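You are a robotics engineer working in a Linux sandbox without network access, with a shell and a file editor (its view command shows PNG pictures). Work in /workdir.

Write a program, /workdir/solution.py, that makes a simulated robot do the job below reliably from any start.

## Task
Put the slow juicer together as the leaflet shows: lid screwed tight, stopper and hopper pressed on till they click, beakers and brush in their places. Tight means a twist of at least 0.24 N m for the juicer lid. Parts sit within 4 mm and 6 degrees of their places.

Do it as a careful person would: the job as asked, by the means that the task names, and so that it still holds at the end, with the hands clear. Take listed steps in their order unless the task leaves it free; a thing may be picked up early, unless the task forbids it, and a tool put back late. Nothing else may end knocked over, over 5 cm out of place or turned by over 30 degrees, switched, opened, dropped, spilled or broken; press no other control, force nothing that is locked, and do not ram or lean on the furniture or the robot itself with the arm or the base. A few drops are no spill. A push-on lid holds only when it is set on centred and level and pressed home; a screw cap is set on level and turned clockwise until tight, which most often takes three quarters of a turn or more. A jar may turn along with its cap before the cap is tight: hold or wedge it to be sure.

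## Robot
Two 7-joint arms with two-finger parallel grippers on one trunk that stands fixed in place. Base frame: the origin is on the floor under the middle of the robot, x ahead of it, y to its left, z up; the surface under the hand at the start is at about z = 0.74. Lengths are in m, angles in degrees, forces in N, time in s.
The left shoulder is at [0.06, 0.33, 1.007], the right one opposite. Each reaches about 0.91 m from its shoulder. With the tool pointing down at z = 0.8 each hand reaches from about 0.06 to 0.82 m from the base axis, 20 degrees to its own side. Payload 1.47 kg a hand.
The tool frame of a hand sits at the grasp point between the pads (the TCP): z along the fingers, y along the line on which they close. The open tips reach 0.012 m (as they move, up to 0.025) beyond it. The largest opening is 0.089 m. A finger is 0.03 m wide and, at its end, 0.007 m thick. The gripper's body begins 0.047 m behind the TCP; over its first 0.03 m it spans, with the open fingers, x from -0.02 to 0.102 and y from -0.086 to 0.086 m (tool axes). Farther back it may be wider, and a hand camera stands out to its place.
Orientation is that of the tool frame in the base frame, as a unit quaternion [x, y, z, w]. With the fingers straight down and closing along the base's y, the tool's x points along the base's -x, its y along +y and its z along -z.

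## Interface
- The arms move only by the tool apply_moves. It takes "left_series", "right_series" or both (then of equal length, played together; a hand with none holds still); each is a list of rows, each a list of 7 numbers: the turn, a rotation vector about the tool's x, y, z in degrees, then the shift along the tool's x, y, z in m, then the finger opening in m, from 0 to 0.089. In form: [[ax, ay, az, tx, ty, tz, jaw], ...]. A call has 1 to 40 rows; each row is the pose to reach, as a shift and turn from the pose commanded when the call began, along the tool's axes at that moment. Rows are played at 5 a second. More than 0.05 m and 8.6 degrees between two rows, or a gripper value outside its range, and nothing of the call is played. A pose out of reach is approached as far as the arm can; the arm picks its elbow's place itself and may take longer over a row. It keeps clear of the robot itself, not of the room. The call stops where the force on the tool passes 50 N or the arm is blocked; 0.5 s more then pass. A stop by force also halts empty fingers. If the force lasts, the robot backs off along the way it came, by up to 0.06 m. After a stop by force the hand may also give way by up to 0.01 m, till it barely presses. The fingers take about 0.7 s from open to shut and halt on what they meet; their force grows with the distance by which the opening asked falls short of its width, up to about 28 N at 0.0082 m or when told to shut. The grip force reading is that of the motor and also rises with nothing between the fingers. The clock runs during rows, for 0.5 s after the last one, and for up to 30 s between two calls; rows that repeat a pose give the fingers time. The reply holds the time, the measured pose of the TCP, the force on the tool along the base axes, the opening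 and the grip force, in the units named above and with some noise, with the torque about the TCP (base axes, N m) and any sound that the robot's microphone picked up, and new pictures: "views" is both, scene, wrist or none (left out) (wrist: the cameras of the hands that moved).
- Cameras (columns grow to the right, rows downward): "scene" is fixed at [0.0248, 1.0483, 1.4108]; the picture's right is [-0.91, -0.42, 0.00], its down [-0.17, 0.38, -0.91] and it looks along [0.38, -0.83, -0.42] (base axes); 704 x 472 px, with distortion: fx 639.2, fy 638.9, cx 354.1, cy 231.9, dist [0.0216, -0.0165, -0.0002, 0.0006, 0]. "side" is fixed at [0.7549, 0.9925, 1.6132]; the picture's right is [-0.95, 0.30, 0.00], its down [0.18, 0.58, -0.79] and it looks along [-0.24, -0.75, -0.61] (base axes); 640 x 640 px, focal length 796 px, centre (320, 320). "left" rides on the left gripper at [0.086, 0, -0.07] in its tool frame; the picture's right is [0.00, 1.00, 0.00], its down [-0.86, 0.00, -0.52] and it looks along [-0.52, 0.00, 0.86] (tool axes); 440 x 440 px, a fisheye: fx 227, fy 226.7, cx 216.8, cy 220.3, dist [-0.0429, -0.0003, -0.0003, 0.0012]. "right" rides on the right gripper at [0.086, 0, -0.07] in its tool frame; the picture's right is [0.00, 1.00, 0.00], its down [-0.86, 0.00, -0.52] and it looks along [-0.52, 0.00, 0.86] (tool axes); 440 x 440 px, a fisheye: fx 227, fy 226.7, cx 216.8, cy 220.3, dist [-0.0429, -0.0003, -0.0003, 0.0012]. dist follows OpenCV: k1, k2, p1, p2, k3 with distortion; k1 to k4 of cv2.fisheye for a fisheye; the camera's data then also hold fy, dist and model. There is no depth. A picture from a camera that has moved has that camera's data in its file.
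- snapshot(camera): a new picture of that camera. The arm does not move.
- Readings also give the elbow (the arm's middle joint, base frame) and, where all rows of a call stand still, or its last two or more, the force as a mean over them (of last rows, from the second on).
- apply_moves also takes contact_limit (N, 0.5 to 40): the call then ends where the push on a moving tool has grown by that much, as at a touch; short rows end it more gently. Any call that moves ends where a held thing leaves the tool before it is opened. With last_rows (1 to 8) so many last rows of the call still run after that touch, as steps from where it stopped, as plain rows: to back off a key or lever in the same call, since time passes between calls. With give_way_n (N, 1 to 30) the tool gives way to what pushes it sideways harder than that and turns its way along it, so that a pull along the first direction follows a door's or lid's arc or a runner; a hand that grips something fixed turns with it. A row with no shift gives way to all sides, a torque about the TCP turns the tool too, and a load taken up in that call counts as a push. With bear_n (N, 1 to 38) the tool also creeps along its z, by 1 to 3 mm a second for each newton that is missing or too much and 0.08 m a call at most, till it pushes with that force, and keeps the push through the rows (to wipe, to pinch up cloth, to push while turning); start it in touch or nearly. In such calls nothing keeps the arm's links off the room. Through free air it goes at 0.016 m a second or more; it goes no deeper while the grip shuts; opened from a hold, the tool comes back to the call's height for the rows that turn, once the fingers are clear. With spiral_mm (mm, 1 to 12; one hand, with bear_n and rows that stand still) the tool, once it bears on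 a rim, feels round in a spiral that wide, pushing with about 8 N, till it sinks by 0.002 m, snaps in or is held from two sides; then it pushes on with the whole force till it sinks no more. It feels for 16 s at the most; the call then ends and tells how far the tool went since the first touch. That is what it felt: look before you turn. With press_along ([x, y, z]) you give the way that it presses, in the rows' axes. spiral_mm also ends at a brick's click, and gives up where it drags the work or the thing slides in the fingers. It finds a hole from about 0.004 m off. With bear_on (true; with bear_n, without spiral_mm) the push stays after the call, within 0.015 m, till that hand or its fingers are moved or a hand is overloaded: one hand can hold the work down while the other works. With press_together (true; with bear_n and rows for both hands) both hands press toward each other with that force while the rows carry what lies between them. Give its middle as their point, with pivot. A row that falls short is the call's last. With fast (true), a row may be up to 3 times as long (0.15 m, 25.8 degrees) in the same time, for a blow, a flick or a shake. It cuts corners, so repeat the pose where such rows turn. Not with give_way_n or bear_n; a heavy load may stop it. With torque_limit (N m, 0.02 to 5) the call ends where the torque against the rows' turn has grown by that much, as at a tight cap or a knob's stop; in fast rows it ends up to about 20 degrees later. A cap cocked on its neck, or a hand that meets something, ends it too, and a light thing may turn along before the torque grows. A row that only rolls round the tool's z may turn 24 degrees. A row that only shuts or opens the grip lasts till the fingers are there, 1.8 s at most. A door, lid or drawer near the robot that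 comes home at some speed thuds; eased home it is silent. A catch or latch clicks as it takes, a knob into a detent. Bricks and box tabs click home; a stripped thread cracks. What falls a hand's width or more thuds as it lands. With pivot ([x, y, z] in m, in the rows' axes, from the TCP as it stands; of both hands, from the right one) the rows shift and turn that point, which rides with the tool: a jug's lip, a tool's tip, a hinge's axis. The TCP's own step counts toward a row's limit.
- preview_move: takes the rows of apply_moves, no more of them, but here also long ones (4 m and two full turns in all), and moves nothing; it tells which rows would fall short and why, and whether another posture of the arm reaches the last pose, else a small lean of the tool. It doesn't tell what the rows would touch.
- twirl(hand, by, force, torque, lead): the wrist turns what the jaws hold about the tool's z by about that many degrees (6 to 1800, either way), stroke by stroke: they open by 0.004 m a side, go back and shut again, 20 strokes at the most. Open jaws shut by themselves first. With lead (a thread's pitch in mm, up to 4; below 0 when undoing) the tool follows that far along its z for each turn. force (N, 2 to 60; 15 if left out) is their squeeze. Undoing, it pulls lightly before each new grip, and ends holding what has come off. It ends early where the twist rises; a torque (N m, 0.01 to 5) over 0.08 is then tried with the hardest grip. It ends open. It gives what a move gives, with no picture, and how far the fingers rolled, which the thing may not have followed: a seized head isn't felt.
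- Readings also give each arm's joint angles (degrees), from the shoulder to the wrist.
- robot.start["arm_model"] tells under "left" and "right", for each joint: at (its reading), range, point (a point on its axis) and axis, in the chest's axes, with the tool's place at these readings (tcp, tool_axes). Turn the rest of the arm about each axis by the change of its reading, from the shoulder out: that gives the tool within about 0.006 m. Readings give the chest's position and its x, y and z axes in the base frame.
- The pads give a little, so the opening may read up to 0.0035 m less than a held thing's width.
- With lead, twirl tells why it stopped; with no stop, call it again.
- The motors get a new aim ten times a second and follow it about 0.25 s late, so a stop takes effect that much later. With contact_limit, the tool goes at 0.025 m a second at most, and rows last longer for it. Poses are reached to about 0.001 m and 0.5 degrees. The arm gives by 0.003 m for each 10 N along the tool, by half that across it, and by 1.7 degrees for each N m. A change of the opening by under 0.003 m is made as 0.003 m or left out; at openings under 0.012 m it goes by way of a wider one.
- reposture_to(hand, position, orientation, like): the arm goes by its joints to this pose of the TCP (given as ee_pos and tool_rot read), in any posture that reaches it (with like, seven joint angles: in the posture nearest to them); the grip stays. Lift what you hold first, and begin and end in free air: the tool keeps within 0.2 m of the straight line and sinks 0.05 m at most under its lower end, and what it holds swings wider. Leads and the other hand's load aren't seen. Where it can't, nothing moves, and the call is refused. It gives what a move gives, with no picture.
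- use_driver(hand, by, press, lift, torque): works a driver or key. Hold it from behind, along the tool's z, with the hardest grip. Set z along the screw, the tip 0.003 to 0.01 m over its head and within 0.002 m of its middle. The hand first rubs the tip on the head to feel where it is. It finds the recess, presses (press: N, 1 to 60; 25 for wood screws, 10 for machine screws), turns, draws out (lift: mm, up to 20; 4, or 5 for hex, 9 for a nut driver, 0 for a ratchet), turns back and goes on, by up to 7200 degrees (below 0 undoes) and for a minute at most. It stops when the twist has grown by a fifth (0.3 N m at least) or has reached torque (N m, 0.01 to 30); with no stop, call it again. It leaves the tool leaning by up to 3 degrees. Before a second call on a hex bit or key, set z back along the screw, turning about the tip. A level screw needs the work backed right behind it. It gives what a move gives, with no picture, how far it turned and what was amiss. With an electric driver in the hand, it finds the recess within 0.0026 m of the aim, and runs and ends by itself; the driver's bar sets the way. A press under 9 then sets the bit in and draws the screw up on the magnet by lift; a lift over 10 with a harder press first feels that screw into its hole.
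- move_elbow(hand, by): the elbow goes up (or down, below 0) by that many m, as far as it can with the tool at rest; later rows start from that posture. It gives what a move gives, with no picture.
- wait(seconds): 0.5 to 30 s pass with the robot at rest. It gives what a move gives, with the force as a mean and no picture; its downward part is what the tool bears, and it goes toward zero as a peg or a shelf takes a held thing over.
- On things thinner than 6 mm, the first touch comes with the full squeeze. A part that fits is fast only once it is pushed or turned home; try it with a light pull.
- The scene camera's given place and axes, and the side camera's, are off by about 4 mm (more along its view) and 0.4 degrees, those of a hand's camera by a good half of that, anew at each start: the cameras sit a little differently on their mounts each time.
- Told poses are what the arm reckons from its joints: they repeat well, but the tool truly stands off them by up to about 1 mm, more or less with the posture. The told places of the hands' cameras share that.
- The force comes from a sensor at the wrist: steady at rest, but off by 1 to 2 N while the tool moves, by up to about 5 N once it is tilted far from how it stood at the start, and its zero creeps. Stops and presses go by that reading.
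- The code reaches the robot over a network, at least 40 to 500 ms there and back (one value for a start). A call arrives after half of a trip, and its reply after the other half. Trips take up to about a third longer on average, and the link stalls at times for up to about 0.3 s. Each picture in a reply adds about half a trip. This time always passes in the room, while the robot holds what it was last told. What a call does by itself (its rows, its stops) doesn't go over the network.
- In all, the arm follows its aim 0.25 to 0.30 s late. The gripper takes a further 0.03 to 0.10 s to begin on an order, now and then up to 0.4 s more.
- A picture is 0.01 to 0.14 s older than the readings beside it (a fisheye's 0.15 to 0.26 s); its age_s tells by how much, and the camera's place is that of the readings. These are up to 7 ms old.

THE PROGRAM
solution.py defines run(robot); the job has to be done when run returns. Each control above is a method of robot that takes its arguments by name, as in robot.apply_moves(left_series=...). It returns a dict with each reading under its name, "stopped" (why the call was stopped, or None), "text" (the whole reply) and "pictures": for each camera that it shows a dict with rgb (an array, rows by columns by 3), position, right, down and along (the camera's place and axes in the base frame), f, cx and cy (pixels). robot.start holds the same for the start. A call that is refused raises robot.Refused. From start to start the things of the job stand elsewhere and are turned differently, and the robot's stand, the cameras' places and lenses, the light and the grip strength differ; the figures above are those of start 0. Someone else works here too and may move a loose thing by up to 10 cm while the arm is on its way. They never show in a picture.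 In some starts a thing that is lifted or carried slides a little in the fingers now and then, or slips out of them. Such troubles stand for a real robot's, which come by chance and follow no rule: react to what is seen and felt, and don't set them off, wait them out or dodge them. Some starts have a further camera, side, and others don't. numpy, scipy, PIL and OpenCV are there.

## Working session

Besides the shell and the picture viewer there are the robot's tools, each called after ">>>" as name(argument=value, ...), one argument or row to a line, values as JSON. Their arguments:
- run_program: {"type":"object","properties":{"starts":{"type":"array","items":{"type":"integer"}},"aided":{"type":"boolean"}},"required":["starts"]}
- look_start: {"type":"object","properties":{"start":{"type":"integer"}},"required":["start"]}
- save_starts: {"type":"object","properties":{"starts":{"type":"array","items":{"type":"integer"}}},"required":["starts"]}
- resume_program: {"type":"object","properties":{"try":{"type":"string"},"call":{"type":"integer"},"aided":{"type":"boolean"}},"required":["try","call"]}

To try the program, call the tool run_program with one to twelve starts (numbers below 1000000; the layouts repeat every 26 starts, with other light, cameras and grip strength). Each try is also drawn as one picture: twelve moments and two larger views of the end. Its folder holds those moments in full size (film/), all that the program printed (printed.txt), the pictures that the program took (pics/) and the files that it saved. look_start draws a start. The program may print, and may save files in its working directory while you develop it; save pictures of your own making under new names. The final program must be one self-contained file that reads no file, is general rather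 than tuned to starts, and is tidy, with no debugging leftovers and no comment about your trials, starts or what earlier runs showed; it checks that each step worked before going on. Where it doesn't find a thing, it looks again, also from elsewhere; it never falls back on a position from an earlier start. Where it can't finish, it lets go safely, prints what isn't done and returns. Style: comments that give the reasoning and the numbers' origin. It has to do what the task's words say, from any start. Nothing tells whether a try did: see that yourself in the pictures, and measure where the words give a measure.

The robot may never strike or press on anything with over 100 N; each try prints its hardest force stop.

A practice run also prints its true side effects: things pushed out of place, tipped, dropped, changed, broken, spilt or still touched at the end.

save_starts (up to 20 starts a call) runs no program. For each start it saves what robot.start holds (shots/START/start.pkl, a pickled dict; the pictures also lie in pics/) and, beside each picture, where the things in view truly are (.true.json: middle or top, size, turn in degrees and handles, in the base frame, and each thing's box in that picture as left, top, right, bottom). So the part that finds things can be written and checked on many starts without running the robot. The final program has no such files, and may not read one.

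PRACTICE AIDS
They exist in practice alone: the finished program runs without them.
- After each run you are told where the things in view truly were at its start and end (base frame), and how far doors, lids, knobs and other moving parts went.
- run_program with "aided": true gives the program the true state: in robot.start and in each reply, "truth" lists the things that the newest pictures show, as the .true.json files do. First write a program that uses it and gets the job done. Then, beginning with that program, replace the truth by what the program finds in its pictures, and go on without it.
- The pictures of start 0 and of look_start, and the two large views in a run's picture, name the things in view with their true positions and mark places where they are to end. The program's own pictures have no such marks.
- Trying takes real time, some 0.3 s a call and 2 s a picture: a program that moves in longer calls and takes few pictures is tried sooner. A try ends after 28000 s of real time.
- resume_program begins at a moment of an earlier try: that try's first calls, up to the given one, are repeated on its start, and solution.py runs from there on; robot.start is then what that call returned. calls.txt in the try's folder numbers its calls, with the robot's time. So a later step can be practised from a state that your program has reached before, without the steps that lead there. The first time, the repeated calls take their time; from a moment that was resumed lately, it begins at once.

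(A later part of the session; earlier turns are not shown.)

```bash
cd /workdir && cat src/68_scout.py src/45_search.py
```

```text
# ---------------------------------------------------------------------------
# Keeping what is known of the room true to the pictures
# ---------------------------------------------------------------------------

CELLS = np.array(list(product(np.arange(0.21, 1.0, CELL), np.arange(-0.63, 0.64, CELL),
                              [TABLE + CELL / 2])))
# Large and plain parts come first, as those found tell what they hide of the others.
FINDING_ORDER = (BASE, BOWL, WIPER, PULP, STRAINER, LID, HOPPER, AUGER, JUICE, PUSHER, SIEVE,
                 BRUSH, STOPPER)


def in_place(part, T, seat, slack):
    """Down and upright within the task's 4 mm and 6 degrees, times the slack.

    No seat has over 2.5 mm of play sideways, so there it is enough to be on the right one.
    """
    off, (x, y, z) = inverse(seat) @ T, middle_of(part, T) - middle_of(part, seat)
    return (np.hypot(x, y) < 8 * MM and abs(z) < 4 * MM * slack and tilt_of(off) < 6 * slack
            and (part is not BOWL or abs(yaw_of(off)) < 6 * slack))


class Scout:
    def __init__(self, world, arms, planner):
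        self.world, self.arms, self.planner = world, arms, planner
        self.camera = None                # any view with open fingers, to foresee others by

    def scene(self, without):
        """The (solid, pose) of all that can hide something."""
        held = [(arm.held.solid, arm.T @ arm.hold) for arm in self.arms if arm.held not in (None, without)]
        return self.world.things(without) + held + [(LEAFLET, self.world.leaflet)]

    # -- taking pictures

    def look_from(self, tools, cost, arms):
        clear = self.world.hand_gap(tools, hand_balls(OPEN)) > 0.02
        options = self.planner.options(tools[:, None], np.where(clear, cost, np.inf),
                                       [arm for arm in arms if not arm.held])
        return [self.planner.begin(options, OPEN)[0].look()] if options else []

    def tour(self, arm):
        """Four views of the arm's half of the table, its camera to a different side in each."""
        side, views, heights = -arm.inward, [], np.array([0.29, 0.37])
        for x, y, yaw in ((0.42, 0.16, 90), (0.44, 0.2, 180), (0.62, 0.2, 270), (0.64, 0.2, 45)):
            tools = [shift(x, side * y, TABLE + up) @ turn("z", side * yaw) @ POINT_DOWN for up in heights]
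            views += self.look_from(np.array(tools), 30 * heights, [arm])
        return views

    def look_at(self, spots, views, weights=None):
        """The views, and the one that adds most to what they show of some spots."""
        (x, y, z), things = np.average(spots, 0, weights), self.scene(None)
        tools = np.array([shift(x, y, max(z, TABLE + 0.05) + up) @ spin @ shift(x=-out) @ POINT_DOWN
                          for spin in SPINS[::2] for up in (0.1, 0.2, 0.3) for out in (-0.04, 0.04, 0.15)])
        sights = carry(tools, CAMERA_AT) - spots
        worth = np.array([self.camera.from_tool(tool).shows(spots, things) for tool in tools])
        worth = worth / np.maximum(norm(sights), 0.2)
        for view in views:                            # a spot seen before gains only from a new side
            alike = np.sum(unit(sights) * unit(view.eye - spots), -1).clip(0) ** 8
            worth *= 1 - view.shows(spots, things) * (0.3 + 0.7 * alike)
        return views + self.look_from(tools, -8 * np.log(np.average(worth, 1, weights) + 1e-3), self.arms)

    # -- the first look round

    def find_room(self, views):
        """The wall, from the line where the table meets it, and the leaflet, from its outline."""
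        line = np.linspace((0.25, 0, TABLE), (0.8, 0, TABLE), 60)
        ys = np.arange(-0.8, -0.4, 0.002)
        support = sum(view.support(line, np.tile([1.0, 0, 0], (len(line), 1)), small(twist(y=ys / MM)))
                      for view in views)
        self.world.wall = ys[np.flatnonzero(support > 0.6 * support.max())[-1]]
        poses = small(twist(steps(100, 5), steps(250, 5))) @ standing(0.8, 0) @ LEAFLET_LEAN
        T = poses[np.argmax(edge_score(views, LEAFLET, poses[len(poses) // 2], poses))]
        self.world.leaflet = fit(views, LEAFLET, T, [], pose(T[:3, 3]), twist(5, 5, about_z=2))[0]

    def cells(self):
        """Those before the wall and not behind the leaflet."""
        _, y, z = carry(inverse(self.world.leaflet), CELLS).T
        return CELLS[(CELLS[:, 1] > self.world.wall - CELL / 2) & ((z > -CELL / 2) | (abs(y) > 0.17))]

    def find_parts(self, tours):
        world, views = self.world, sum(tours.values(), [])
        for arm, tour in tours.items():
            arm.mount = np.median([rough_mount(view) for view in tour], 0)
            for view in tour:
                view.remount(arm.mount)
        self.find_room(views)
        self.camera, fresh = views[0], views
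        for part in FINDING_ORDER:
            merit, T, _ = Search(part, views, world.things(), fresh).on_table(self.cells(), part.rests[:1])
            if merit > PLAIN:
                fresh = [view.without([(part.solid, T)], world.things()) for view in fresh]
                world.at[part] = T
            else:
                world.lost[part] = standing(0.5, 0)
        for arm, tour in tours.items():
            arm.mount = calibrate(tour, arm.mount, world.things())
        for part, T in world.at.items():
            world.at[part] = sight_resting(views, part, T, self.scene(part), 2).T
        world.fitted = {BASE} & set(world.at)

    def survey(self):
        self.world.wall = self.arms[1].chain.shoulder[1] - 0.16      # until it is seen, keep close in
        self.find_parts({arm: self.tour(arm) for arm in self.arms})

    # -- parts that are where they were

    def measure(self, views, part, reach):
        """Measure a part anew, to within some mm. One that should show and does not is lost."""
        T, keyed = self.world.at[part], part is BOWL and part in self.world.fitted
        seen = sight_resting(views, part, T, self.scene(part), reach, 0.5 if keyed else 4)
        if seen.sure:
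            self.world.move(part, seen.T)
        elif seen.shown:
            self.world.lose(part, T)
        return part in self.world.at

    def confirm(self, view, part, reach):
        if not self.measure([view], part, reach):
            raise Setback(f"the {part.name} is not where it was")

    def showing(self, views, part, share):
        """The views that show so much of a part from close by."""
        P = carry(self.world.at[part], part.solid.points)
        return [view for view in views
                if norm(P - view.eye).min() < 0.35 and view.shows(P, self.scene(part)).mean() > share]

    def review(self, views, but=None):
        """Measure all that stands on the table and shows well. Tells whether it was all there."""
        loose = [part for part in self.world.at if part is BASE or part not in self.world.fitted]
        return all([self.measure(good, part, 2) for part in loose
                    if part is not but and (good := self.showing(views, part, 0.75))])

    def see_held(self, arm, view):
        """Measure how the part sits in the fingers.

        It can slide, swing and spin between the pads; only one held by its wall can tip sideways.
        """
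        part, loose = arm.held, arm.grip.by_wall
        pivot = arm.T @ arm.grip.pivot @ turn("y", np.degrees(np.arctan2(arm.hold[0, 2], arm.hold[2, 2])))
        spin = 2 if loose or part.period else 0

        def swung(angle):
            T = pivot @ turn("y", angle) @ inverse(pivot) @ arm.T @ arm.hold
            return sight_either([view], part, T, self.scene(part), pivot,
                                twist(0.8, 0.8, 0.5, 1.5 * loose, 1, spin),
                                twist(2.5, 1, 6, 5 * loose, 7, 2 * spin))

        seen = swung(0)
        if seen.shown and not seen.sure:
            seen = max(map(swung, (-54, -36, -18, 18, 36, 54)), key=lambda seen: seen.sure * seen.score)
            seen.score -= 0.12                        # the best of six has to be plainer
        if seen.sure:
            arm.hold = inverse(arm.T) @ seen.T

    # -- parts in their places

    def sight_seated(self, views, part, T):
        spins = 1 if part.period else 0
        return sight_either(views, part, T, self.scene(part), pose(middle_of(part, T)),
                            twist(1.2, 1.2, 0.7, 1, 1, 3 * spins), twist(4, 4, 9, 7, 7, 8 * spins))

    def is_seated(self, part, T):
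        """The margin is cut by what the cameras may miss, but a click is proof in itself."""
        world = self.world
        slack = 2 if part in world.fastened - {LID} else 0.9
        return part.host in world.fitted and in_place(part, T, self.resting_place(part), slack)

    def resting_place(self, part):
        return shift(z=0 if part in self.world.fastened else part.proud) @ self.world.seat(part)

    def settle(self, part, T):
        """Note where a part has been seen, and whether that is its place."""
        world = self.world
        if part is BASE:
            world.fitted.add(part)
        elif self.is_seated(part, T):
            T = shift(*middle_of(part, T)[:2], self.resting_place(part)[2, 3]) @ turn("z", yaw_of(T))
            world.fitted.add(part)
        else:
            world.fitted.discard(part)
            for guest in world.guests(part):
                world.lose(guest, world.at[guest])
        world.move(part, T)

    def check_place(self, views, part, T):
        """See whether a part that should be at T is in its place; in doubt, from more sides."""
        seen = self.sight_seated(views, part, T)
        for _ in range(2):
            if not (seen.sure and self.is_seated(part, seen.T)):
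                views = self.look_at(carry(T, part.spots), views)
                seen = self.sight_seated(views, part, T)
        if seen.sure:
            self.settle(part, seen.T)
        else:
            self.world.lose(part, T)
        if part not in self.world.fitted:
            raise Setback(f"the {part.name} is not in its place")

    def inspect(self, views):
        """Check all fitted parts that two of the views show."""
        for part in STEPS:
            if part in self.world.fitted and len(good := self.showing(views, part, 0.42)) > 1:
                self.check_place(good, part, self.world.at[part])

    # -- lost parts

    def look_about(self, point, radius, views):
        """The views, and one more of the table round a point and of all that stands there."""
        spots = np.vstack([TABLE_SPOTS[::2], self.world.spots()]) + 0.012 * UP
        off = norm((spots - point)[:, :2]) / radius
        near = np.argsort(off)[:max(40, np.sum(off < 1))]
        return self.look_at(spots[near], views, np.exp(-2 * off[near]))

    def look_twice(self, part, T, views):
        spots = carry(T, part.spots)
        return self.look_at(spots, self.look_at(spots, views))

    def glimpses(self, views, part, point, radius):
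        """What may be the part: where it was or belongs, on the table, or anyhow on the rest."""
        world, search = self.world, Search(part, views, self.scene(part))
        cells = self.cells()[norm((self.cells() - point)[:, :2]) < radius]
        haunts = [world.lost[part]] + [world.seat(part) for host in {part.host} & world.fitted]
        yield from sorted([search.on_table(cells, part.rests), *map(search.near, haunts)],
                          key=lambda find: -find.merit)
        if part is not BASE:
            upper = np.vstack([cells + level * CELL * UP for level in range(1, 6)])
            borne = KDTree(world.spots()).query(upper)[0] < part.solid.size + CELL / 2
            yield search.anyhow(np.vstack([cells, upper[borne]]))

    def make_sure(self, views, part, T):
        """Where a part glimpsed at T is, if the last two views bear it out on their own."""
        search = Search(part, views, self.scene(part))
        merit, T, _ = search.closely(T)
        alone = Search(part, views[-2:], search.others, search.fresh[-2:])
        return T if merit > PLAIN and alone.near(T).merit > FAINT else None

    def hunt(self, part):
        """Look for a lost part in ever wider circles. In falling it may have moved others."""
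        last, views, in_vain = self.world.lost[part], [], []
        point = middle_of(part, last)
        if self.is_seated(part, last):                # most likely it was only hard to see
            views = self.look_twice(part, last, views)
            if (seen := self.sight_seated(views, part, last)).sure:
                return self.settle(part, seen.T)
        for radius, looks in ((0.15, 3), (0.35, 3), (2.0, 0)):
            for _ in range(looks):
                views = self.look_about(point, radius, views)
            if not looks:
                views = [view for arm in self.arms for view in self.tour(arm)]
            self.review(views)
            for merit, T, _ in self.glimpses(views, part, point, radius) if views else ():
                if merit > FAINT and all(apart(T, other)[0] > 0.01 for other in in_vain):
                    views = self.look_twice(part, T, views)
                    if (sure := self.make_sure(views, part, T)) is not None:
                        self.settle(part, sure)
                        return self.inspect(views)
                    in_vain.append(T)
        self.world.missing.add(part)
        raise Setback(f"the {part.name} is nowhere to be seen")


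# ---------------------------------------------------------------------------
# Finding a part anywhere: colour and unexplained edges narrow down where to
# try its own edges, and the spots where those match best are fitted closely.
# ---------------------------------------------------------------------------

CELL = 0.06                               # a part's edges look much the same within such a cube
SLIDES = twist(steps(30, 4), steps(30, 4))[:, :3]
SHIFTS = twist(steps(27, 6), steps(27, 6), steps(27, 6))[:, :3]
# Directions of a part's axis, spread over the sphere some 20 degrees apart by the golden angle.
ATTITUDES = np.array([turn("z", 137.5 * k) @ turn("y", np.degrees(np.arccos(1 - k / 49.5)))
                      for k in range(100)])


Find = namedtuple("Find", "merit T count", defaults=[0])
PLAIN, FAINT = 1.0, 0.8                   # a part that is there has a merit of 1.1 to 2.2


def likeliest(finds):
    return max(finds, key=lambda find: find.merit, default=Find(0, None))


def is_lying(T):
    return 20 < tilt_of(T) < 160


def any_way_round(rests):
    return np.array([spin @ rest for rest in rests for spin in (SPINS if is_lying(rest) else SPINS[:1])])


def middle_of(part, T):
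    """The point half way up a part's axis."""
    return carry(T, part.solid.middle * UP)[0]


def nearest_views(views, point, count, others=()):
    showing = [view for view in views if view.shows(point[None])[0]]
    return sorted(showing, key=lambda view: norm(view.eye - point)
                  - view.shows(point[None], others)[0])[:count]


def edge_score(views, solid, T, poses):
    """The share of the edges, as they show at T, that the views bear out at each of the poses."""
    seen = [(view, *view.edges(solid, T)) for view in views]
    count = sum(len(P) for _, P, _ in seen)
    skip = count // 400 + 1
    support = (view.support(P[::skip], D[::skip], poses) for view, P, D in seen if len(P))
    return sum(support, np.zeros(len(poses))) * skip / (count + 10)


def tuft_stripes(views, T):
    """How plainly the cross stripes of the tufts show where a brush at T has its bristles."""
    spots = T @ small(twist(y=(7, 9, 11), z=range(82, 110)))
    return sum(view.support(np.zeros((1, 3)), np.eye(3)[1], spots).clip(0).mean() for view in views)


def spin_to_match(views, part, T):
    """T turned about the part's own axis to where its spouts, ribs or bristles show."""
    near = nearest_views(views, middle_of(part, T), 4)
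    if part is BRUSH and is_lying(T) and abs(T[2, 1]) < 1e-6:          # on either side of its head
        return max(T @ SPINS[::12], key=lambda side: tuft_stripes(near, side))
    if not part.period:
        return T
    spins, tries = T @ SPINS[:part.period // 15], small(twist(about_z=steps(6, 3)))
    scores = np.array([edge_score(near, part.solid, spin, spin @ tries) for spin in spins])
    k, j = np.unravel_index(scores.argmax(), scores.shape)
    return spins[k] @ tries[j]


class Sighting:
    """A part matched near the pose T, from which it may be off by the spread along frame's axes."""

    def __init__(self, views, part, T, others, frame, spread):
        self.T, self.score, self.count = fit(views, part.solid, T, others, frame, spread)
        self.shown = self.count >= 15
        if part is STOPPER:                           # it has too few edges to be told by them alone
            shades = np.concatenate([view.shade(part, self.T, others) for view in views] + [[0]])
            self.score *= min(1, shades.mean() / 0.15)

    @property
    def sure(self):
        """A part that is there bears out over half of its edges; clutter reaches a third."""
        return self.shown and self.score > 0.38


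def sight_resting(views, part, T, others, reach, spin=4):
    """Match a part that may have slid (mm) and turned a little on what it rests on."""
    return Sighting(views, part, T, others, pose(middle_of(part, T)),
                    twist(reach, reach, about_z=spin if part.period or is_lying(T) else 0))


def sight_either(views, part, T, others, frame, close, wide):
    """Match within the close spread, unless the wide one clearly does better."""
    near, far = (Sighting(views, part, T, others, frame, spread) for spread in (close, wide))
    far = Sighting(views, part, far.T, others, frame, wide / 3)     # its edges as they now show
    far.score -= 0.03 + 0.4 / np.sqrt(far.count + 1)                # what freedom gains by chance
    return far if far.score > near.score else near


class Search:
    """A search for one part in views; `fresh` are the same without the edges of the others."""

    def __init__(self, part, views, others, fresh=None):
        self.part, self.views, self.others = part, views, others
        self.fresh = fresh or [view.without(others, others) for view in views]
        self.hues = {view: np.dstack([likeness(view.tint, part.colour) * view.usable, view.usable])
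                     for view in self.fresh}
        self.outline = cache(self.outline)

    def outline(self, distance, tilt):
        """Some 60 points of the body's edges as they show from so many cm and degrees off its axis."""
        body = self.part.body
        P, D = body.edges(body.middle * UP + turn("y", tilt)[:3, 2] * distance / 100, 3 * MM)
        return P[::len(P) // 70 + 1], D[::len(P) // 70 + 1]

    def shade(self, views, T, shifts):
        """How much of the part's colour shows where it would be after each of the shifts."""
        hue, seen = sum(sample(self.hues[view], view.shifted(carry(T, self.part.spots), shifts)).sum(1)
                        for view in views).T
        return hue / (seen + 5)

    def guess(self, views, T, shifts):
        """The best of the shifts from T, by a quick look at outline and colour."""
        support, count = np.zeros(len(shifts)), 10
        for view in views:
            x, y, z = carry(inverse(T), view.eye)[0] - self.part.body.middle * UP
            P, D = self.outline(5 * round(norm([x, y, z]) * 20), 4 * round(np.degrees(np.arctan2(np.hypot(x, y), z)) / 4))
            if not len(P):                            # the camera would be inside it
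                continue
            facing = T @ turn("z", np.degrees(np.arctan2(y, x)))
            pixels = view.shifted(carry(facing, P), shifts)
            support += view.agreement(pixels, np.float32(view.lay(P, D, facing)[1]), shifts is SHIFTS)
            count = count + sample(view.usable, pixels).sum(1)
        best = np.argsort(-support / count)[:20]
        merit = (support / count)[best] + 0.2 * self.shade(views, T, shifts[best])
        return Find(merit.max(), pose(shifts[best[merit.argmax()]]) @ T)

    def promise(self, cells):
        """How many unexplained edges in the part's colour the second worst view has at each cell."""
        amounts = []
        for view in self.fresh:
            edges = cv2.blur(norm(view.rough_flow) * cv2.dilate(self.hues[view][..., 0], None), (9, 9))
            pixels = view.project(cells[:, None] + SHIFTS[::7])
            amounts.append(np.where(view.shows(cells, self.others), sample(edges, pixels).max(1), np.nan))
        amounts = np.sort(amounts, 0)
        return np.nan_to_num(np.fmax(amounts[0], amounts[min(1, len(amounts) - 1)]))

    def can_rest(self, solid, T, slack):
        """Whether a solid at T is in nothing else, and is borne on all sides of its middle."""
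        P = carry(T, solid.points)
        gaps = np.min([P[:, 2] - TABLE] + [other.distance(carry(inverse(at), P))
                                           for other, at in self.others], 0)
        reaches = (P[gaps < slack] - middle_of(self.part, T)) @ SPINS[:, :3, 0].T
        return np.mean(gaps < -1 * MM) < 0.15 and reaches.max(0, initial=-1).min() > -2 * slack

    def examine(self, T, close):
        """A close match near T, and its merit. The part may lean on something."""
        part, near = self.part, nearest_views(self.views, middle_of(self.part, T), 5)
        for _ in range(2 if part.period else 1):
            T = spin_to_match(near, part, T)
            seen = Sighting(near, part, T, self.others, pose(middle_of(part, T)), close)
            T = seen.T
        wide = close if part is BASE else twist(4, 4, 7, 7, 7, 4)
        freed = sight_either(near, part, T, self.others, pose(middle_of(part, T)), close / 2, wide)
        seen = next((one for one in (freed, seen) if self.can_rest(part.solid, one.T, 6 * MM)), None)
        fresh = nearest_views(self.fresh, middle_of(part, T), 5)
        if not (fresh and seen and seen.sure):
            return Find(0, T)
        # Most of its edges have to be its own, and some of its colour has to show.
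        own = fit(fresh, part.solid, seen.T, self.others, seen.T, twist(0.1))[1]
        shade = np.concatenate([view.shade(part, seen.T, self.others) for view in fresh] + [[0]]).mean()
        self.last = seen, own, shade
        merit = (own > 0.3) * min(1, shade / 0.15) * (seen.score + own + 0.5 * shade)
        return Find(merit, seen.T, seen.count)

    def near(self, T):
        return self.examine(T, twist(2, 2, 2, 2, 2, 5))

    def best(self, cells, poses, shifts, close):
        """The likeliest find at one of the poses, shifted to one of the cells."""
        guesses = []
        for cell in cells[np.argsort(-self.promise(cells))[:36]]:
            if near := nearest_views(self.fresh, cell, 4, self.others):
                guesses += [self.guess(near, pose(cell) @ T, shifts) for T in poses]
        guesses.sort(key=lambda guess: -guess.merit)
        guesses = list(islice((guess for guess in guesses[:400]
                               if self.can_rest(self.part.body, guess.T, 12 * MM)), 8))
        return likeliest(self.examine(guess.T, close) for guess in guesses
                         if guess.merit > 0.75 * guesses[0].merit)

    def on_table(self, cells, rests):
        """cells: their middles, all at one height."""
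        return self.best(cells, shift(z=-cells[0, 2]) @ any_way_round(rests), SLIDES, twist(4, 4, about_z=5))

    def level(self, cells):
        """The part may lie on or in something as it would on the table."""
        poses = [pose(-middle_of(self.part, T)) @ T for T in any_way_round(self.part.rests)]
        return self.best(cells, poses, SHIFTS, twist(4, 4, 4, about_z=5))

    def anyhow(self, cells):
        """The part may lean on something, at any angle."""
        poses = ATTITUDES @ shift(z=-self.part.solid.middle[2])
        return self.best(cells, poses, SHIFTS, twist(4, 4, 4, 7, 7, 7))

    def closely(self, T):
        """The best account of a part that seems to be at T. Freer poses gain more by chance."""
        cell = middle_of(self.part, T)[None]
        finds = [self.on_table(cell, self.part.rests), self.level(cell), self.near(T), self.anyhow(cell)]
        self.finds = finds
        find = finds[np.argmax([find.merit - 0.04 * k for k, find in enumerate(finds)])]
        if not find.merit or self.part not in (JUICE, PULP):
            return find
        # End for end a beaker shows the same edges less its inner rim, so their number counts too.
        over = find.T @ shift(z=self.part.solid.height) @ turn("x", 180)
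        this, other = self.near(find.T), self.near(over)
        return other if other.merit * other.count ** 0.15 > this.merit * this.count ** 0.15 else find
```

```bash
cd /workdir && cat src/50_world.py src/60_arm.py
```

```text
# ---------------------------------------------------------------------------
# What is known of the room
# ---------------------------------------------------------------------------

AMPLE = 0.03                              # more clearance than this is worth nothing more
LEAFLET = Solid(Block((0, 306), (-205, 205), (-8, 0)))            # x runs up the sheet
LEAFLET_LEAN = turn("y", -60)
DOOR_POST = Solid(Block((80, 200), (-50, 15), (0, 900)))          # stands proud of the wall


class Setback(Exception):
    """A step did not go as planned; look again and have another try."""


class World:
    def __init__(self):
        self.at = {}                      # the pose of each part that is neither held nor lost
        self.lost = {}                    # where a lost part was last known to be
        self.missing = set()              # lost parts that have been looked for in vain
        self.fitted = set()               # the base, and the parts that are in their places on it
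        self.fastened = set()             # those that have clicked home or been screwed tight
        self.wall = None                  # y of the wall on the right
        self.leaflet = None

    def things(self, without=None):
        return [(part.solid, T) for part, T in self.at.items() if part is not without]

    def spots(self):
        return np.vstack([carry(T, part.spots) for part, T in self.at.items()] + [np.zeros((0, 3))])

    def seat(self, part):
        if part.host not in self.at:
            raise Setback(f"the {part.host.name} is lost")
        return self.at[part.host] @ part.place

    def guests(self, part):
        return [guest for guest in self.fitted if guest.host is part]

    def move(self, part, T):
        """A part is seen at T; what sits on it has come along."""
        before = self.lost.pop(part) if part in self.lost else self.at[part]
        for guest in self.guests(part):
            self.move(guest, T @ inverse(before) @ self.at[guest])
        self.at[part] = T
        self.missing.discard(part)

    def lose(self, part, T):
        self.at.pop(part, None)
        self.fitted.discard(part)
        self.lost[part] = T

    def buried(self, part):
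        """Whether another part lies in the way of lifting this one."""
        rises = np.linspace(0.01, 0.04 + part.free, 8)[:, None, None] * UP
        swept = carry(self.at[part], part.body.points) + rises
        return any((solid.distance(carry(inverse(T), swept)) < -3 * MM).any()
                   for other, T in self.at.items()
                   if other is not part and (solid := other.solid).lowest(T) > swept[0, :, 2].min())

    def hiders(self, point, eyes):
        """How many parts hide a point from each eye."""
        count = np.zeros(len(eyes))
        for solid, T in self.things():
            local = carry(inverse(T), np.vstack([point, eyes]))
            count += solid.hides(np.tile(local[0], (len(eyes), 1)), local[1:])
        return count

    def gaps(self, middles, radii, *without):
        """Clearance of each ball. What is known less well counts as that much thicker."""
        radii = np.broadcast_to(radii, middles.shape[:-1])
        gaps = np.minimum(middles[..., 2] - TABLE, middles[..., 1] - self.wall - 6 * MM) - radii
        things = [(part.solid, T, 0 if part in self.fitted else 3 * MM)
                  for part, T in self.at.items() if part not in without]
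        things += [(part.solid, T, 0.06) for part, T in self.lost.items() if part not in self.missing]
        things.append((DOOR_POST, standing(0, self.wall), 6 * MM))
        if self.leaflet is not None:
            things.append((LEAFLET, self.leaflet, 6 * MM))
        for solid, T, doubt in things:
            away = middles - carry(T, solid.middle)[0]
            near = np.einsum("...i,...i", away, away) < (solid.size + radii + doubt + AMPLE) ** 2
            if near.any():
                distance = solid.distance(carry(inverse(T), middles[near]))
                gaps[near] = np.minimum(gaps[near], distance - radii[near] - doubt)
        return np.minimum(gaps, AMPLE)

    def hand_gap(self, tools, balls, *without):
        return self.gaps(carry(tools, balls[:, :3]), balls[:, 3], *without).min(-1)

    def places_aside(self, part):
        """Poses on a clear patch of the table before each arm in which a part can be left."""
        taken = np.vstack([carry(T, solid.points) for solid, T in self.things(part)])[:, :2]
        room = KDTree(taken).query(TABLE_SPOTS[:, :2])[0].clip(None, part.solid.size + 0.07)
        spots = [TABLE_SPOTS[np.argmax(room - 2 * norm(TABLE_SPOTS[:, :2] - (0.43, y)) ** 2)]
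                 for y in (0.18, -0.18)]
        return [shift(*spot[:2]) @ spin @ rest for rest in part.lays for spot in spots
                for spin in (SPINS[::4] if is_lying(rest) else SPINS[:1])]


# ---------------------------------------------------------------------------
# One arm: its calls to the robot, and the planning of its ways
# ---------------------------------------------------------------------------

# Loose parts may be moved unseen, so hands travel above the tallest of them, which is 96 mm.
CRUISE = TABLE + 0.115


def underside(tools, balls):
    return (carry(tools, balls[:, :3])[..., 2] - balls[:, 3]).min(-1)


def aloft(tools, balls):
    """The tool poses, raised as far as it takes for all the balls to be at cruising height."""
    raised = tools.copy()
    raised[..., 2, 3] += np.maximum(0, CRUISE - underside(tools, balls))
    return raised


def ball_gap(middles, radii, others, other_radii):
    """The least gap between two sets of balls, for each of n postures."""
    squares = (np.sum(middles ** 2, -1)[..., None] + np.sum(others ** 2, -1)[..., None, :]
               - 2 * middles @ np.swapaxes(others, -1, -2))
    return (np.sqrt(np.abs(squares)) - radii[:, None] - other_radii).min((-1, -2))


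class Arm:
    def __init__(self, robot, side, world):
        self.robot, self.side, self.world = robot, side, world
        self.chain = Chain(robot.start, side)
        self.inward = -np.sign(self.chain.shoulder[1])
        self.column = self.chain.shoulder - np.outer([0.0, 0.07, 0.14, 0.21], UP)
        self.other = None
        self.mount = np.zeros(6)
        self.jaw = OPEN
        self.held = self.grip = None      # the part in the fingers, and how it was taken
        self.hold = None                  # its pose in the tool frame
        self.clicked = False
        self.read(robot.start)
        self.aim = self.T                 # the pose from which the next rows count
        # At rest the hand hangs close before its own shoulder, clear of the other arm's work.
        rest = pose(self.chain.shoulder + [0.24, 0, 0.04]) @ turn("z", 180) @ POINT_DOWN
        self.resting = self.chain.postures(rest[None], np.radians([10 * self.inward]))[0][0]

    # -- calls

    def read(self, reply):
        def own(key):
            return np.array(reply[f"{self.side}_{key}"])

        self.T = pose(own("ee_pos"), Rotation.from_quat(own("tool_rot")).as_matrix())
        self.q, self.width = np.radians(own("joint angles")), float(own("width"))
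        self.force, self.torque = own("wrist_force"), own("torque")
        self.stopped, self.text = reply["stopped"], reply["text"]

    def call(self, control, aim, **arguments):
        """One call to the robot. aim is the pose that it commands if nothing stops it, if known."""
        self.read(getattr(self.robot, control)(**arguments))
        # Rows count from the commanded pose, which the reading lags by up to 1 mm.
        arrived = aim is not None and not self.stopped and apart(self.T, aim)[0] < 4 * MM
        self.aim = aim if arrived else self.T
        self.clicked |= bool(re.search("heard:.*(snap|click)", self.text))
        if self.held and (self.width < self.grip.width / 3 or "left the tool" in self.text):
            lost, self.held = self.held, None
            self.world.lose(lost, standing(*middle_of(lost, self.T @ self.hold)[:2]))
            raise Setback(f"the {lost.name} slipped out of the fingers")

    def play(self, poses, **options):
        rows = inverse(self.aim) @ np.array(poses)
        spins = Rotation.from_matrix(rows[:, :3, :3]).as_rotvec(degrees=True)
        series = np.c_[spins, rows[:, :3, 3], np.full(len(rows), self.jaw)].tolist()
        self.call("apply_moves", None if "bear_n" in options else poses[-1],
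                  **{f"{self.side}_series": series}, **options)

    def line(self, A, B, step):
        distance, angle = apart(A, B)
        count = int(max(distance / step, angle / 6)) + 1
        return [between(A, B, (k + 1) / count) for k in range(count)]

    def move(self, *goals, step=0.02, **options):
        """Straight from goal to goal, a step a row. Tells whether nothing stopped it."""
        poses = [T for A, B in zip((self.aim, *goals), goals) for T in self.line(A, B, step)]
        for first in range(0, len(poses), 40):
            self.play(poses[first:first + 40], **options)
            if self.stopped:
                return False
        return True

    def bear_down(self, newtons, **options):
        """Press straight down for a second, however the tool leans."""
        self.play([self.aim] * 5, bear_n=newtons, press_along=(-self.aim[2, :3]).tolist(), **options)

    def set_jaw(self, jaw):
        if jaw != self.jaw:
            self.jaw = jaw
            self.play([self.aim])

    def wait(self):
        self.call("wait", self.aim, seconds=0.5)

    def look(self):
        self.wait()                       # a picture is up to 0.26 s older than its readings
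        picture = self.robot.snapshot(camera=self.side)["pictures"][self.side]
        return View(picture, self.mount, self.T, hand_balls(self.width))

    # -- clearance

    def balls(self):
        """Balls over the hand and what it holds, in the tool frame."""
        balls = hand_balls(self.width)
        if self.held:
            load = carry(self.hold, self.held.solid.points)
            balls = np.vstack([balls, np.c_[load, np.full(len(load), 2 * MM)]])
        return balls

    def body(self, q):
        """Middles and radii of a few balls over the whole arm, for the other one to avoid."""
        tools, points, axes = self.chain.forward(q[None])
        links, radii = self.chain.link_balls(points, axes)
        return (np.vstack([links[0], self.column, carry(tools[0], HAND_HULL[:, :3])]),
                np.r_[radii, [COLUMN] * len(self.column), HAND_HULL[:, 3]])

    def gaps(self, q, other, balls=None):
        """Clearances (n x k) of postures from the robot itself and, for links and balls, from the room."""
        tools, points, axes = self.chain.forward(q)
        links, radii = self.chain.link_balls(points, axes)
        sizes = HAND_HULL if balls is None else balls
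        hand = carry(tools, sizes[:, :3])
        gaps = [self.world.gaps(links, radii).min(1),
                ball_gap(links, radii, *other) - 0.02,
                ball_gap(hand, sizes[:, 3], *other) - 0.02,
                ball_gap(hand, sizes[:, 3], links[:, :4], radii[:4]) - 0.01,
                ball_gap(hand, sizes[:, 3], self.column, COLUMN) - 0.01]
        if balls is not None:
            gaps += [self.world.hand_gap(tools, balls), underside(tools, balls) - (CRUISE - 0.035)]
        return np.column_stack(gaps)

    # -- planning

    def follow(self, q, paths, other=None):
        """The cost of following each path of tool poses (n x m) from each posture.

        It grows with tightness and stretch, and is infinite where the arm cannot follow.
        The other arm is at rest, unless its posture is given.
        """
        other = self.other.body(self.other.resting if other is None else other)
        able, gap, bend = True, AMPLE, np.inf
        for goals in np.swapaxes(paths, 0, 1):
            q, reached = self.chain.solve(q, goals, rounds=7)
            able = able & reached & self.chain.easy(q)
            gap, bend = np.minimum(gap, self.gaps(q, other).min(1)), np.minimum(bend, q[:, 3])
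        stretch = np.maximum(0, (60 - np.degrees(bend)) / 12) ** 2
        return np.where(able & (gap > 4 * MM), 3 * (1 - gap / AMPLE) + stretch, np.inf)

    def reach(self, paths, cost, other=None):
        """For each path, the best posture to begin it in, and its cost added to the one given."""
        swivels = self.inward * np.array([10.0, 30.0, 55.0, -15.0])
        costs = np.full((len(paths), len(swivels)), np.inf)
        firsts = np.zeros((*costs.shape, 7))
        path, choice = np.nonzero(np.isfinite(cost)[:, None] & (costs > 0))
        if len(path):
            firsts[path, choice], able = self.chain.postures(paths[path, 0], np.radians(swivels[choice]))
            path, choice = path[able], choice[able]
        if len(path):
            costs[path, choice] = (cost[path] + 0.15 * choice
                                   + self.follow(firsts[path, choice], paths[path], other))
        return firsts[np.arange(len(paths)), costs.argmin(1)], costs.min(1)

    def detours(self, q):
        """Postures above q, and drawn in from it toward the shoulder or the table's middle."""
        tool = self.chain.forward(q[None])[0][0]
        pulls = [far * unit((self.chain.shoulder + toward - tool[:3, 3]) * [1, 1, 0])
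                 for toward, fars in ((0, (0.0, 0.04, 0.14)), ([0.33, 0.2 * self.inward, 0], (0.08, 0.2)))
                 for far in fars]
        goals = np.array([pose(rise * UP + pull) @ tool
                          for rise in (0.0, 0.05, 0.12, 0.2, 0.3) for pull in pulls])[1:]
        found, reached = self.chain.solve(np.tile(q, (len(goals), 1)), goals, rounds=14)
        return found[reached]

    def wriggles(self, q):
        """Postures scattered round q, for a corner from which no plain detour leads."""
        return q + np.random.default_rng(0).normal(0, 0.35, (80, 7))

    def legs(self, a, b):
        """The postures that part the way from a to b into calls of reposture_to.

        Each stays well within what that control allows, so it has no cause to go another way.
        """
        path = self.chain.forward(np.linspace(a, b, 15))[0][:, :3, 3]
        if (norm(path - np.linspace(path[0], path[-1], 15)).max() < 0.13
                and path[:, 2].min() > path[[0, -1], 2].min() - 0.03):
            return [b]
        return self.legs(a, (a + b) / 2) + self.legs((a + b) / 2, b)

    def route(self, goal, stops):
        """The quickest clear way to a posture, if any: the postures to pass, joint by joint."""
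        other, balls = self.other.body(self.other.q), self.balls()
        nodes = np.vstack([self.q, goal,
                           stops[self.chain.easy(stops) & (self.gaps(stops, other, balls) > 0).all(1)]])
        ends, at_ends = self.chain.forward(nodes[:2])[0][:, :3, 3], self.gaps(nodes[:2], other, balls)

        @cache
        def clear(a, b):
            q = np.linspace(nodes[a], nodes[b], int(np.abs(nodes[b] - nodes[a]) @ LEVERS / 0.02) + 3)
            path = self.chain.forward(q)[0][:, :3, 3]
            # Close to a tight end the way may be as tight; farther off it keeps 2 cm.
            need = np.min(at_ends.clip(None, 0.012) - 3 * MM + 0.1 * norm(path[:, None] - ends)[..., None], 1)
            return all((self.gaps(q[k::3], other, balls) >= need[k::3].clip(None, 0.02)).all()
                       for k in range(3))

        moves = np.abs(nodes[:, None] - nodes)
        seconds = 1.2 + moves.max(2) / 0.9 + 0.2 * norm(moves)    # 1.2 s a call, 0.9 rad a second
        while (before := dijkstra(seconds, indices=1, return_predecessors=True)[1])[0] >= 0:
            way = [0]
            while way[-1] != 1:
                way.append(before[way[-1]])
            blocked = next(((a, b) for a, b in zip(way, way[1:]) if not clear(a, b)), None)
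            if not blocked:
                return [q for a, b in zip(way, way[1:]) for q in self.legs(nodes[a], nodes[b])]
            seconds[blocked] = seconds[blocked[::-1]] = np.inf
        return []

    def rise(self):
        """Straight up to cruising height, or as near to it as the arm has reach and room for."""
        way = np.linspace(self.aim, aloft(self.aim, self.balls()), 8)
        q, reached = self.chain.solve(np.tile(self.q, (len(way), 1)), way, rounds=12)
        clear = self.gaps(q, self.other.body(self.other.q)).min(1) > 0
        high = way[max(np.flatnonzero(reached & clear & self.chain.easy(q)), default=0)]
        if high[2, 3] > self.aim[2, 3] + 8 * MM:
            self.move(high)

    def swing(self, q, halvings=3):
        """One leg of a route. The robot keeps wider margins, and refuses fewer short legs."""
        tool = self.chain.forward(q[None])[0][0]
        try:
            self.call("reposture_to", tool, hand=self.side, position=tool[:3, 3].tolist(),
                      orientation=Rotation.from_matrix(tool[:3, :3]).as_quat().tolist(),
                      like=np.degrees(q).tolist())
        except self.robot.Refused:
            if halvings:
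                self.swing((self.q + q) / 2, halvings - 1)
                self.swing(q, halvings - 1)
            else:
                self.move(tool, contact_limit=5)
        if self.stopped or apart(self.T, tool)[0] > 0.01:
            raise Setback(f"the {self.side} arm was held up on its way")

    def travel(self, goal):
        """Tells whether there was a way to the posture."""
        if np.abs(goal - self.q).max() < np.radians(2):
            return True
        self.rise()
        stops = np.vstack([self.detours(self.q), self.detours(goal)])
        way = (self.route(goal, stops)
               or self.route(goal, np.vstack([stops, self.wriggles(self.q), self.wriggles(goal)])))
        for q in way:
            self.swing(q)
        return bool(way)

    def rest(self):
        if not self.travel(self.resting):
            raise Setback(f"the {self.side} arm has no clear way back")
```

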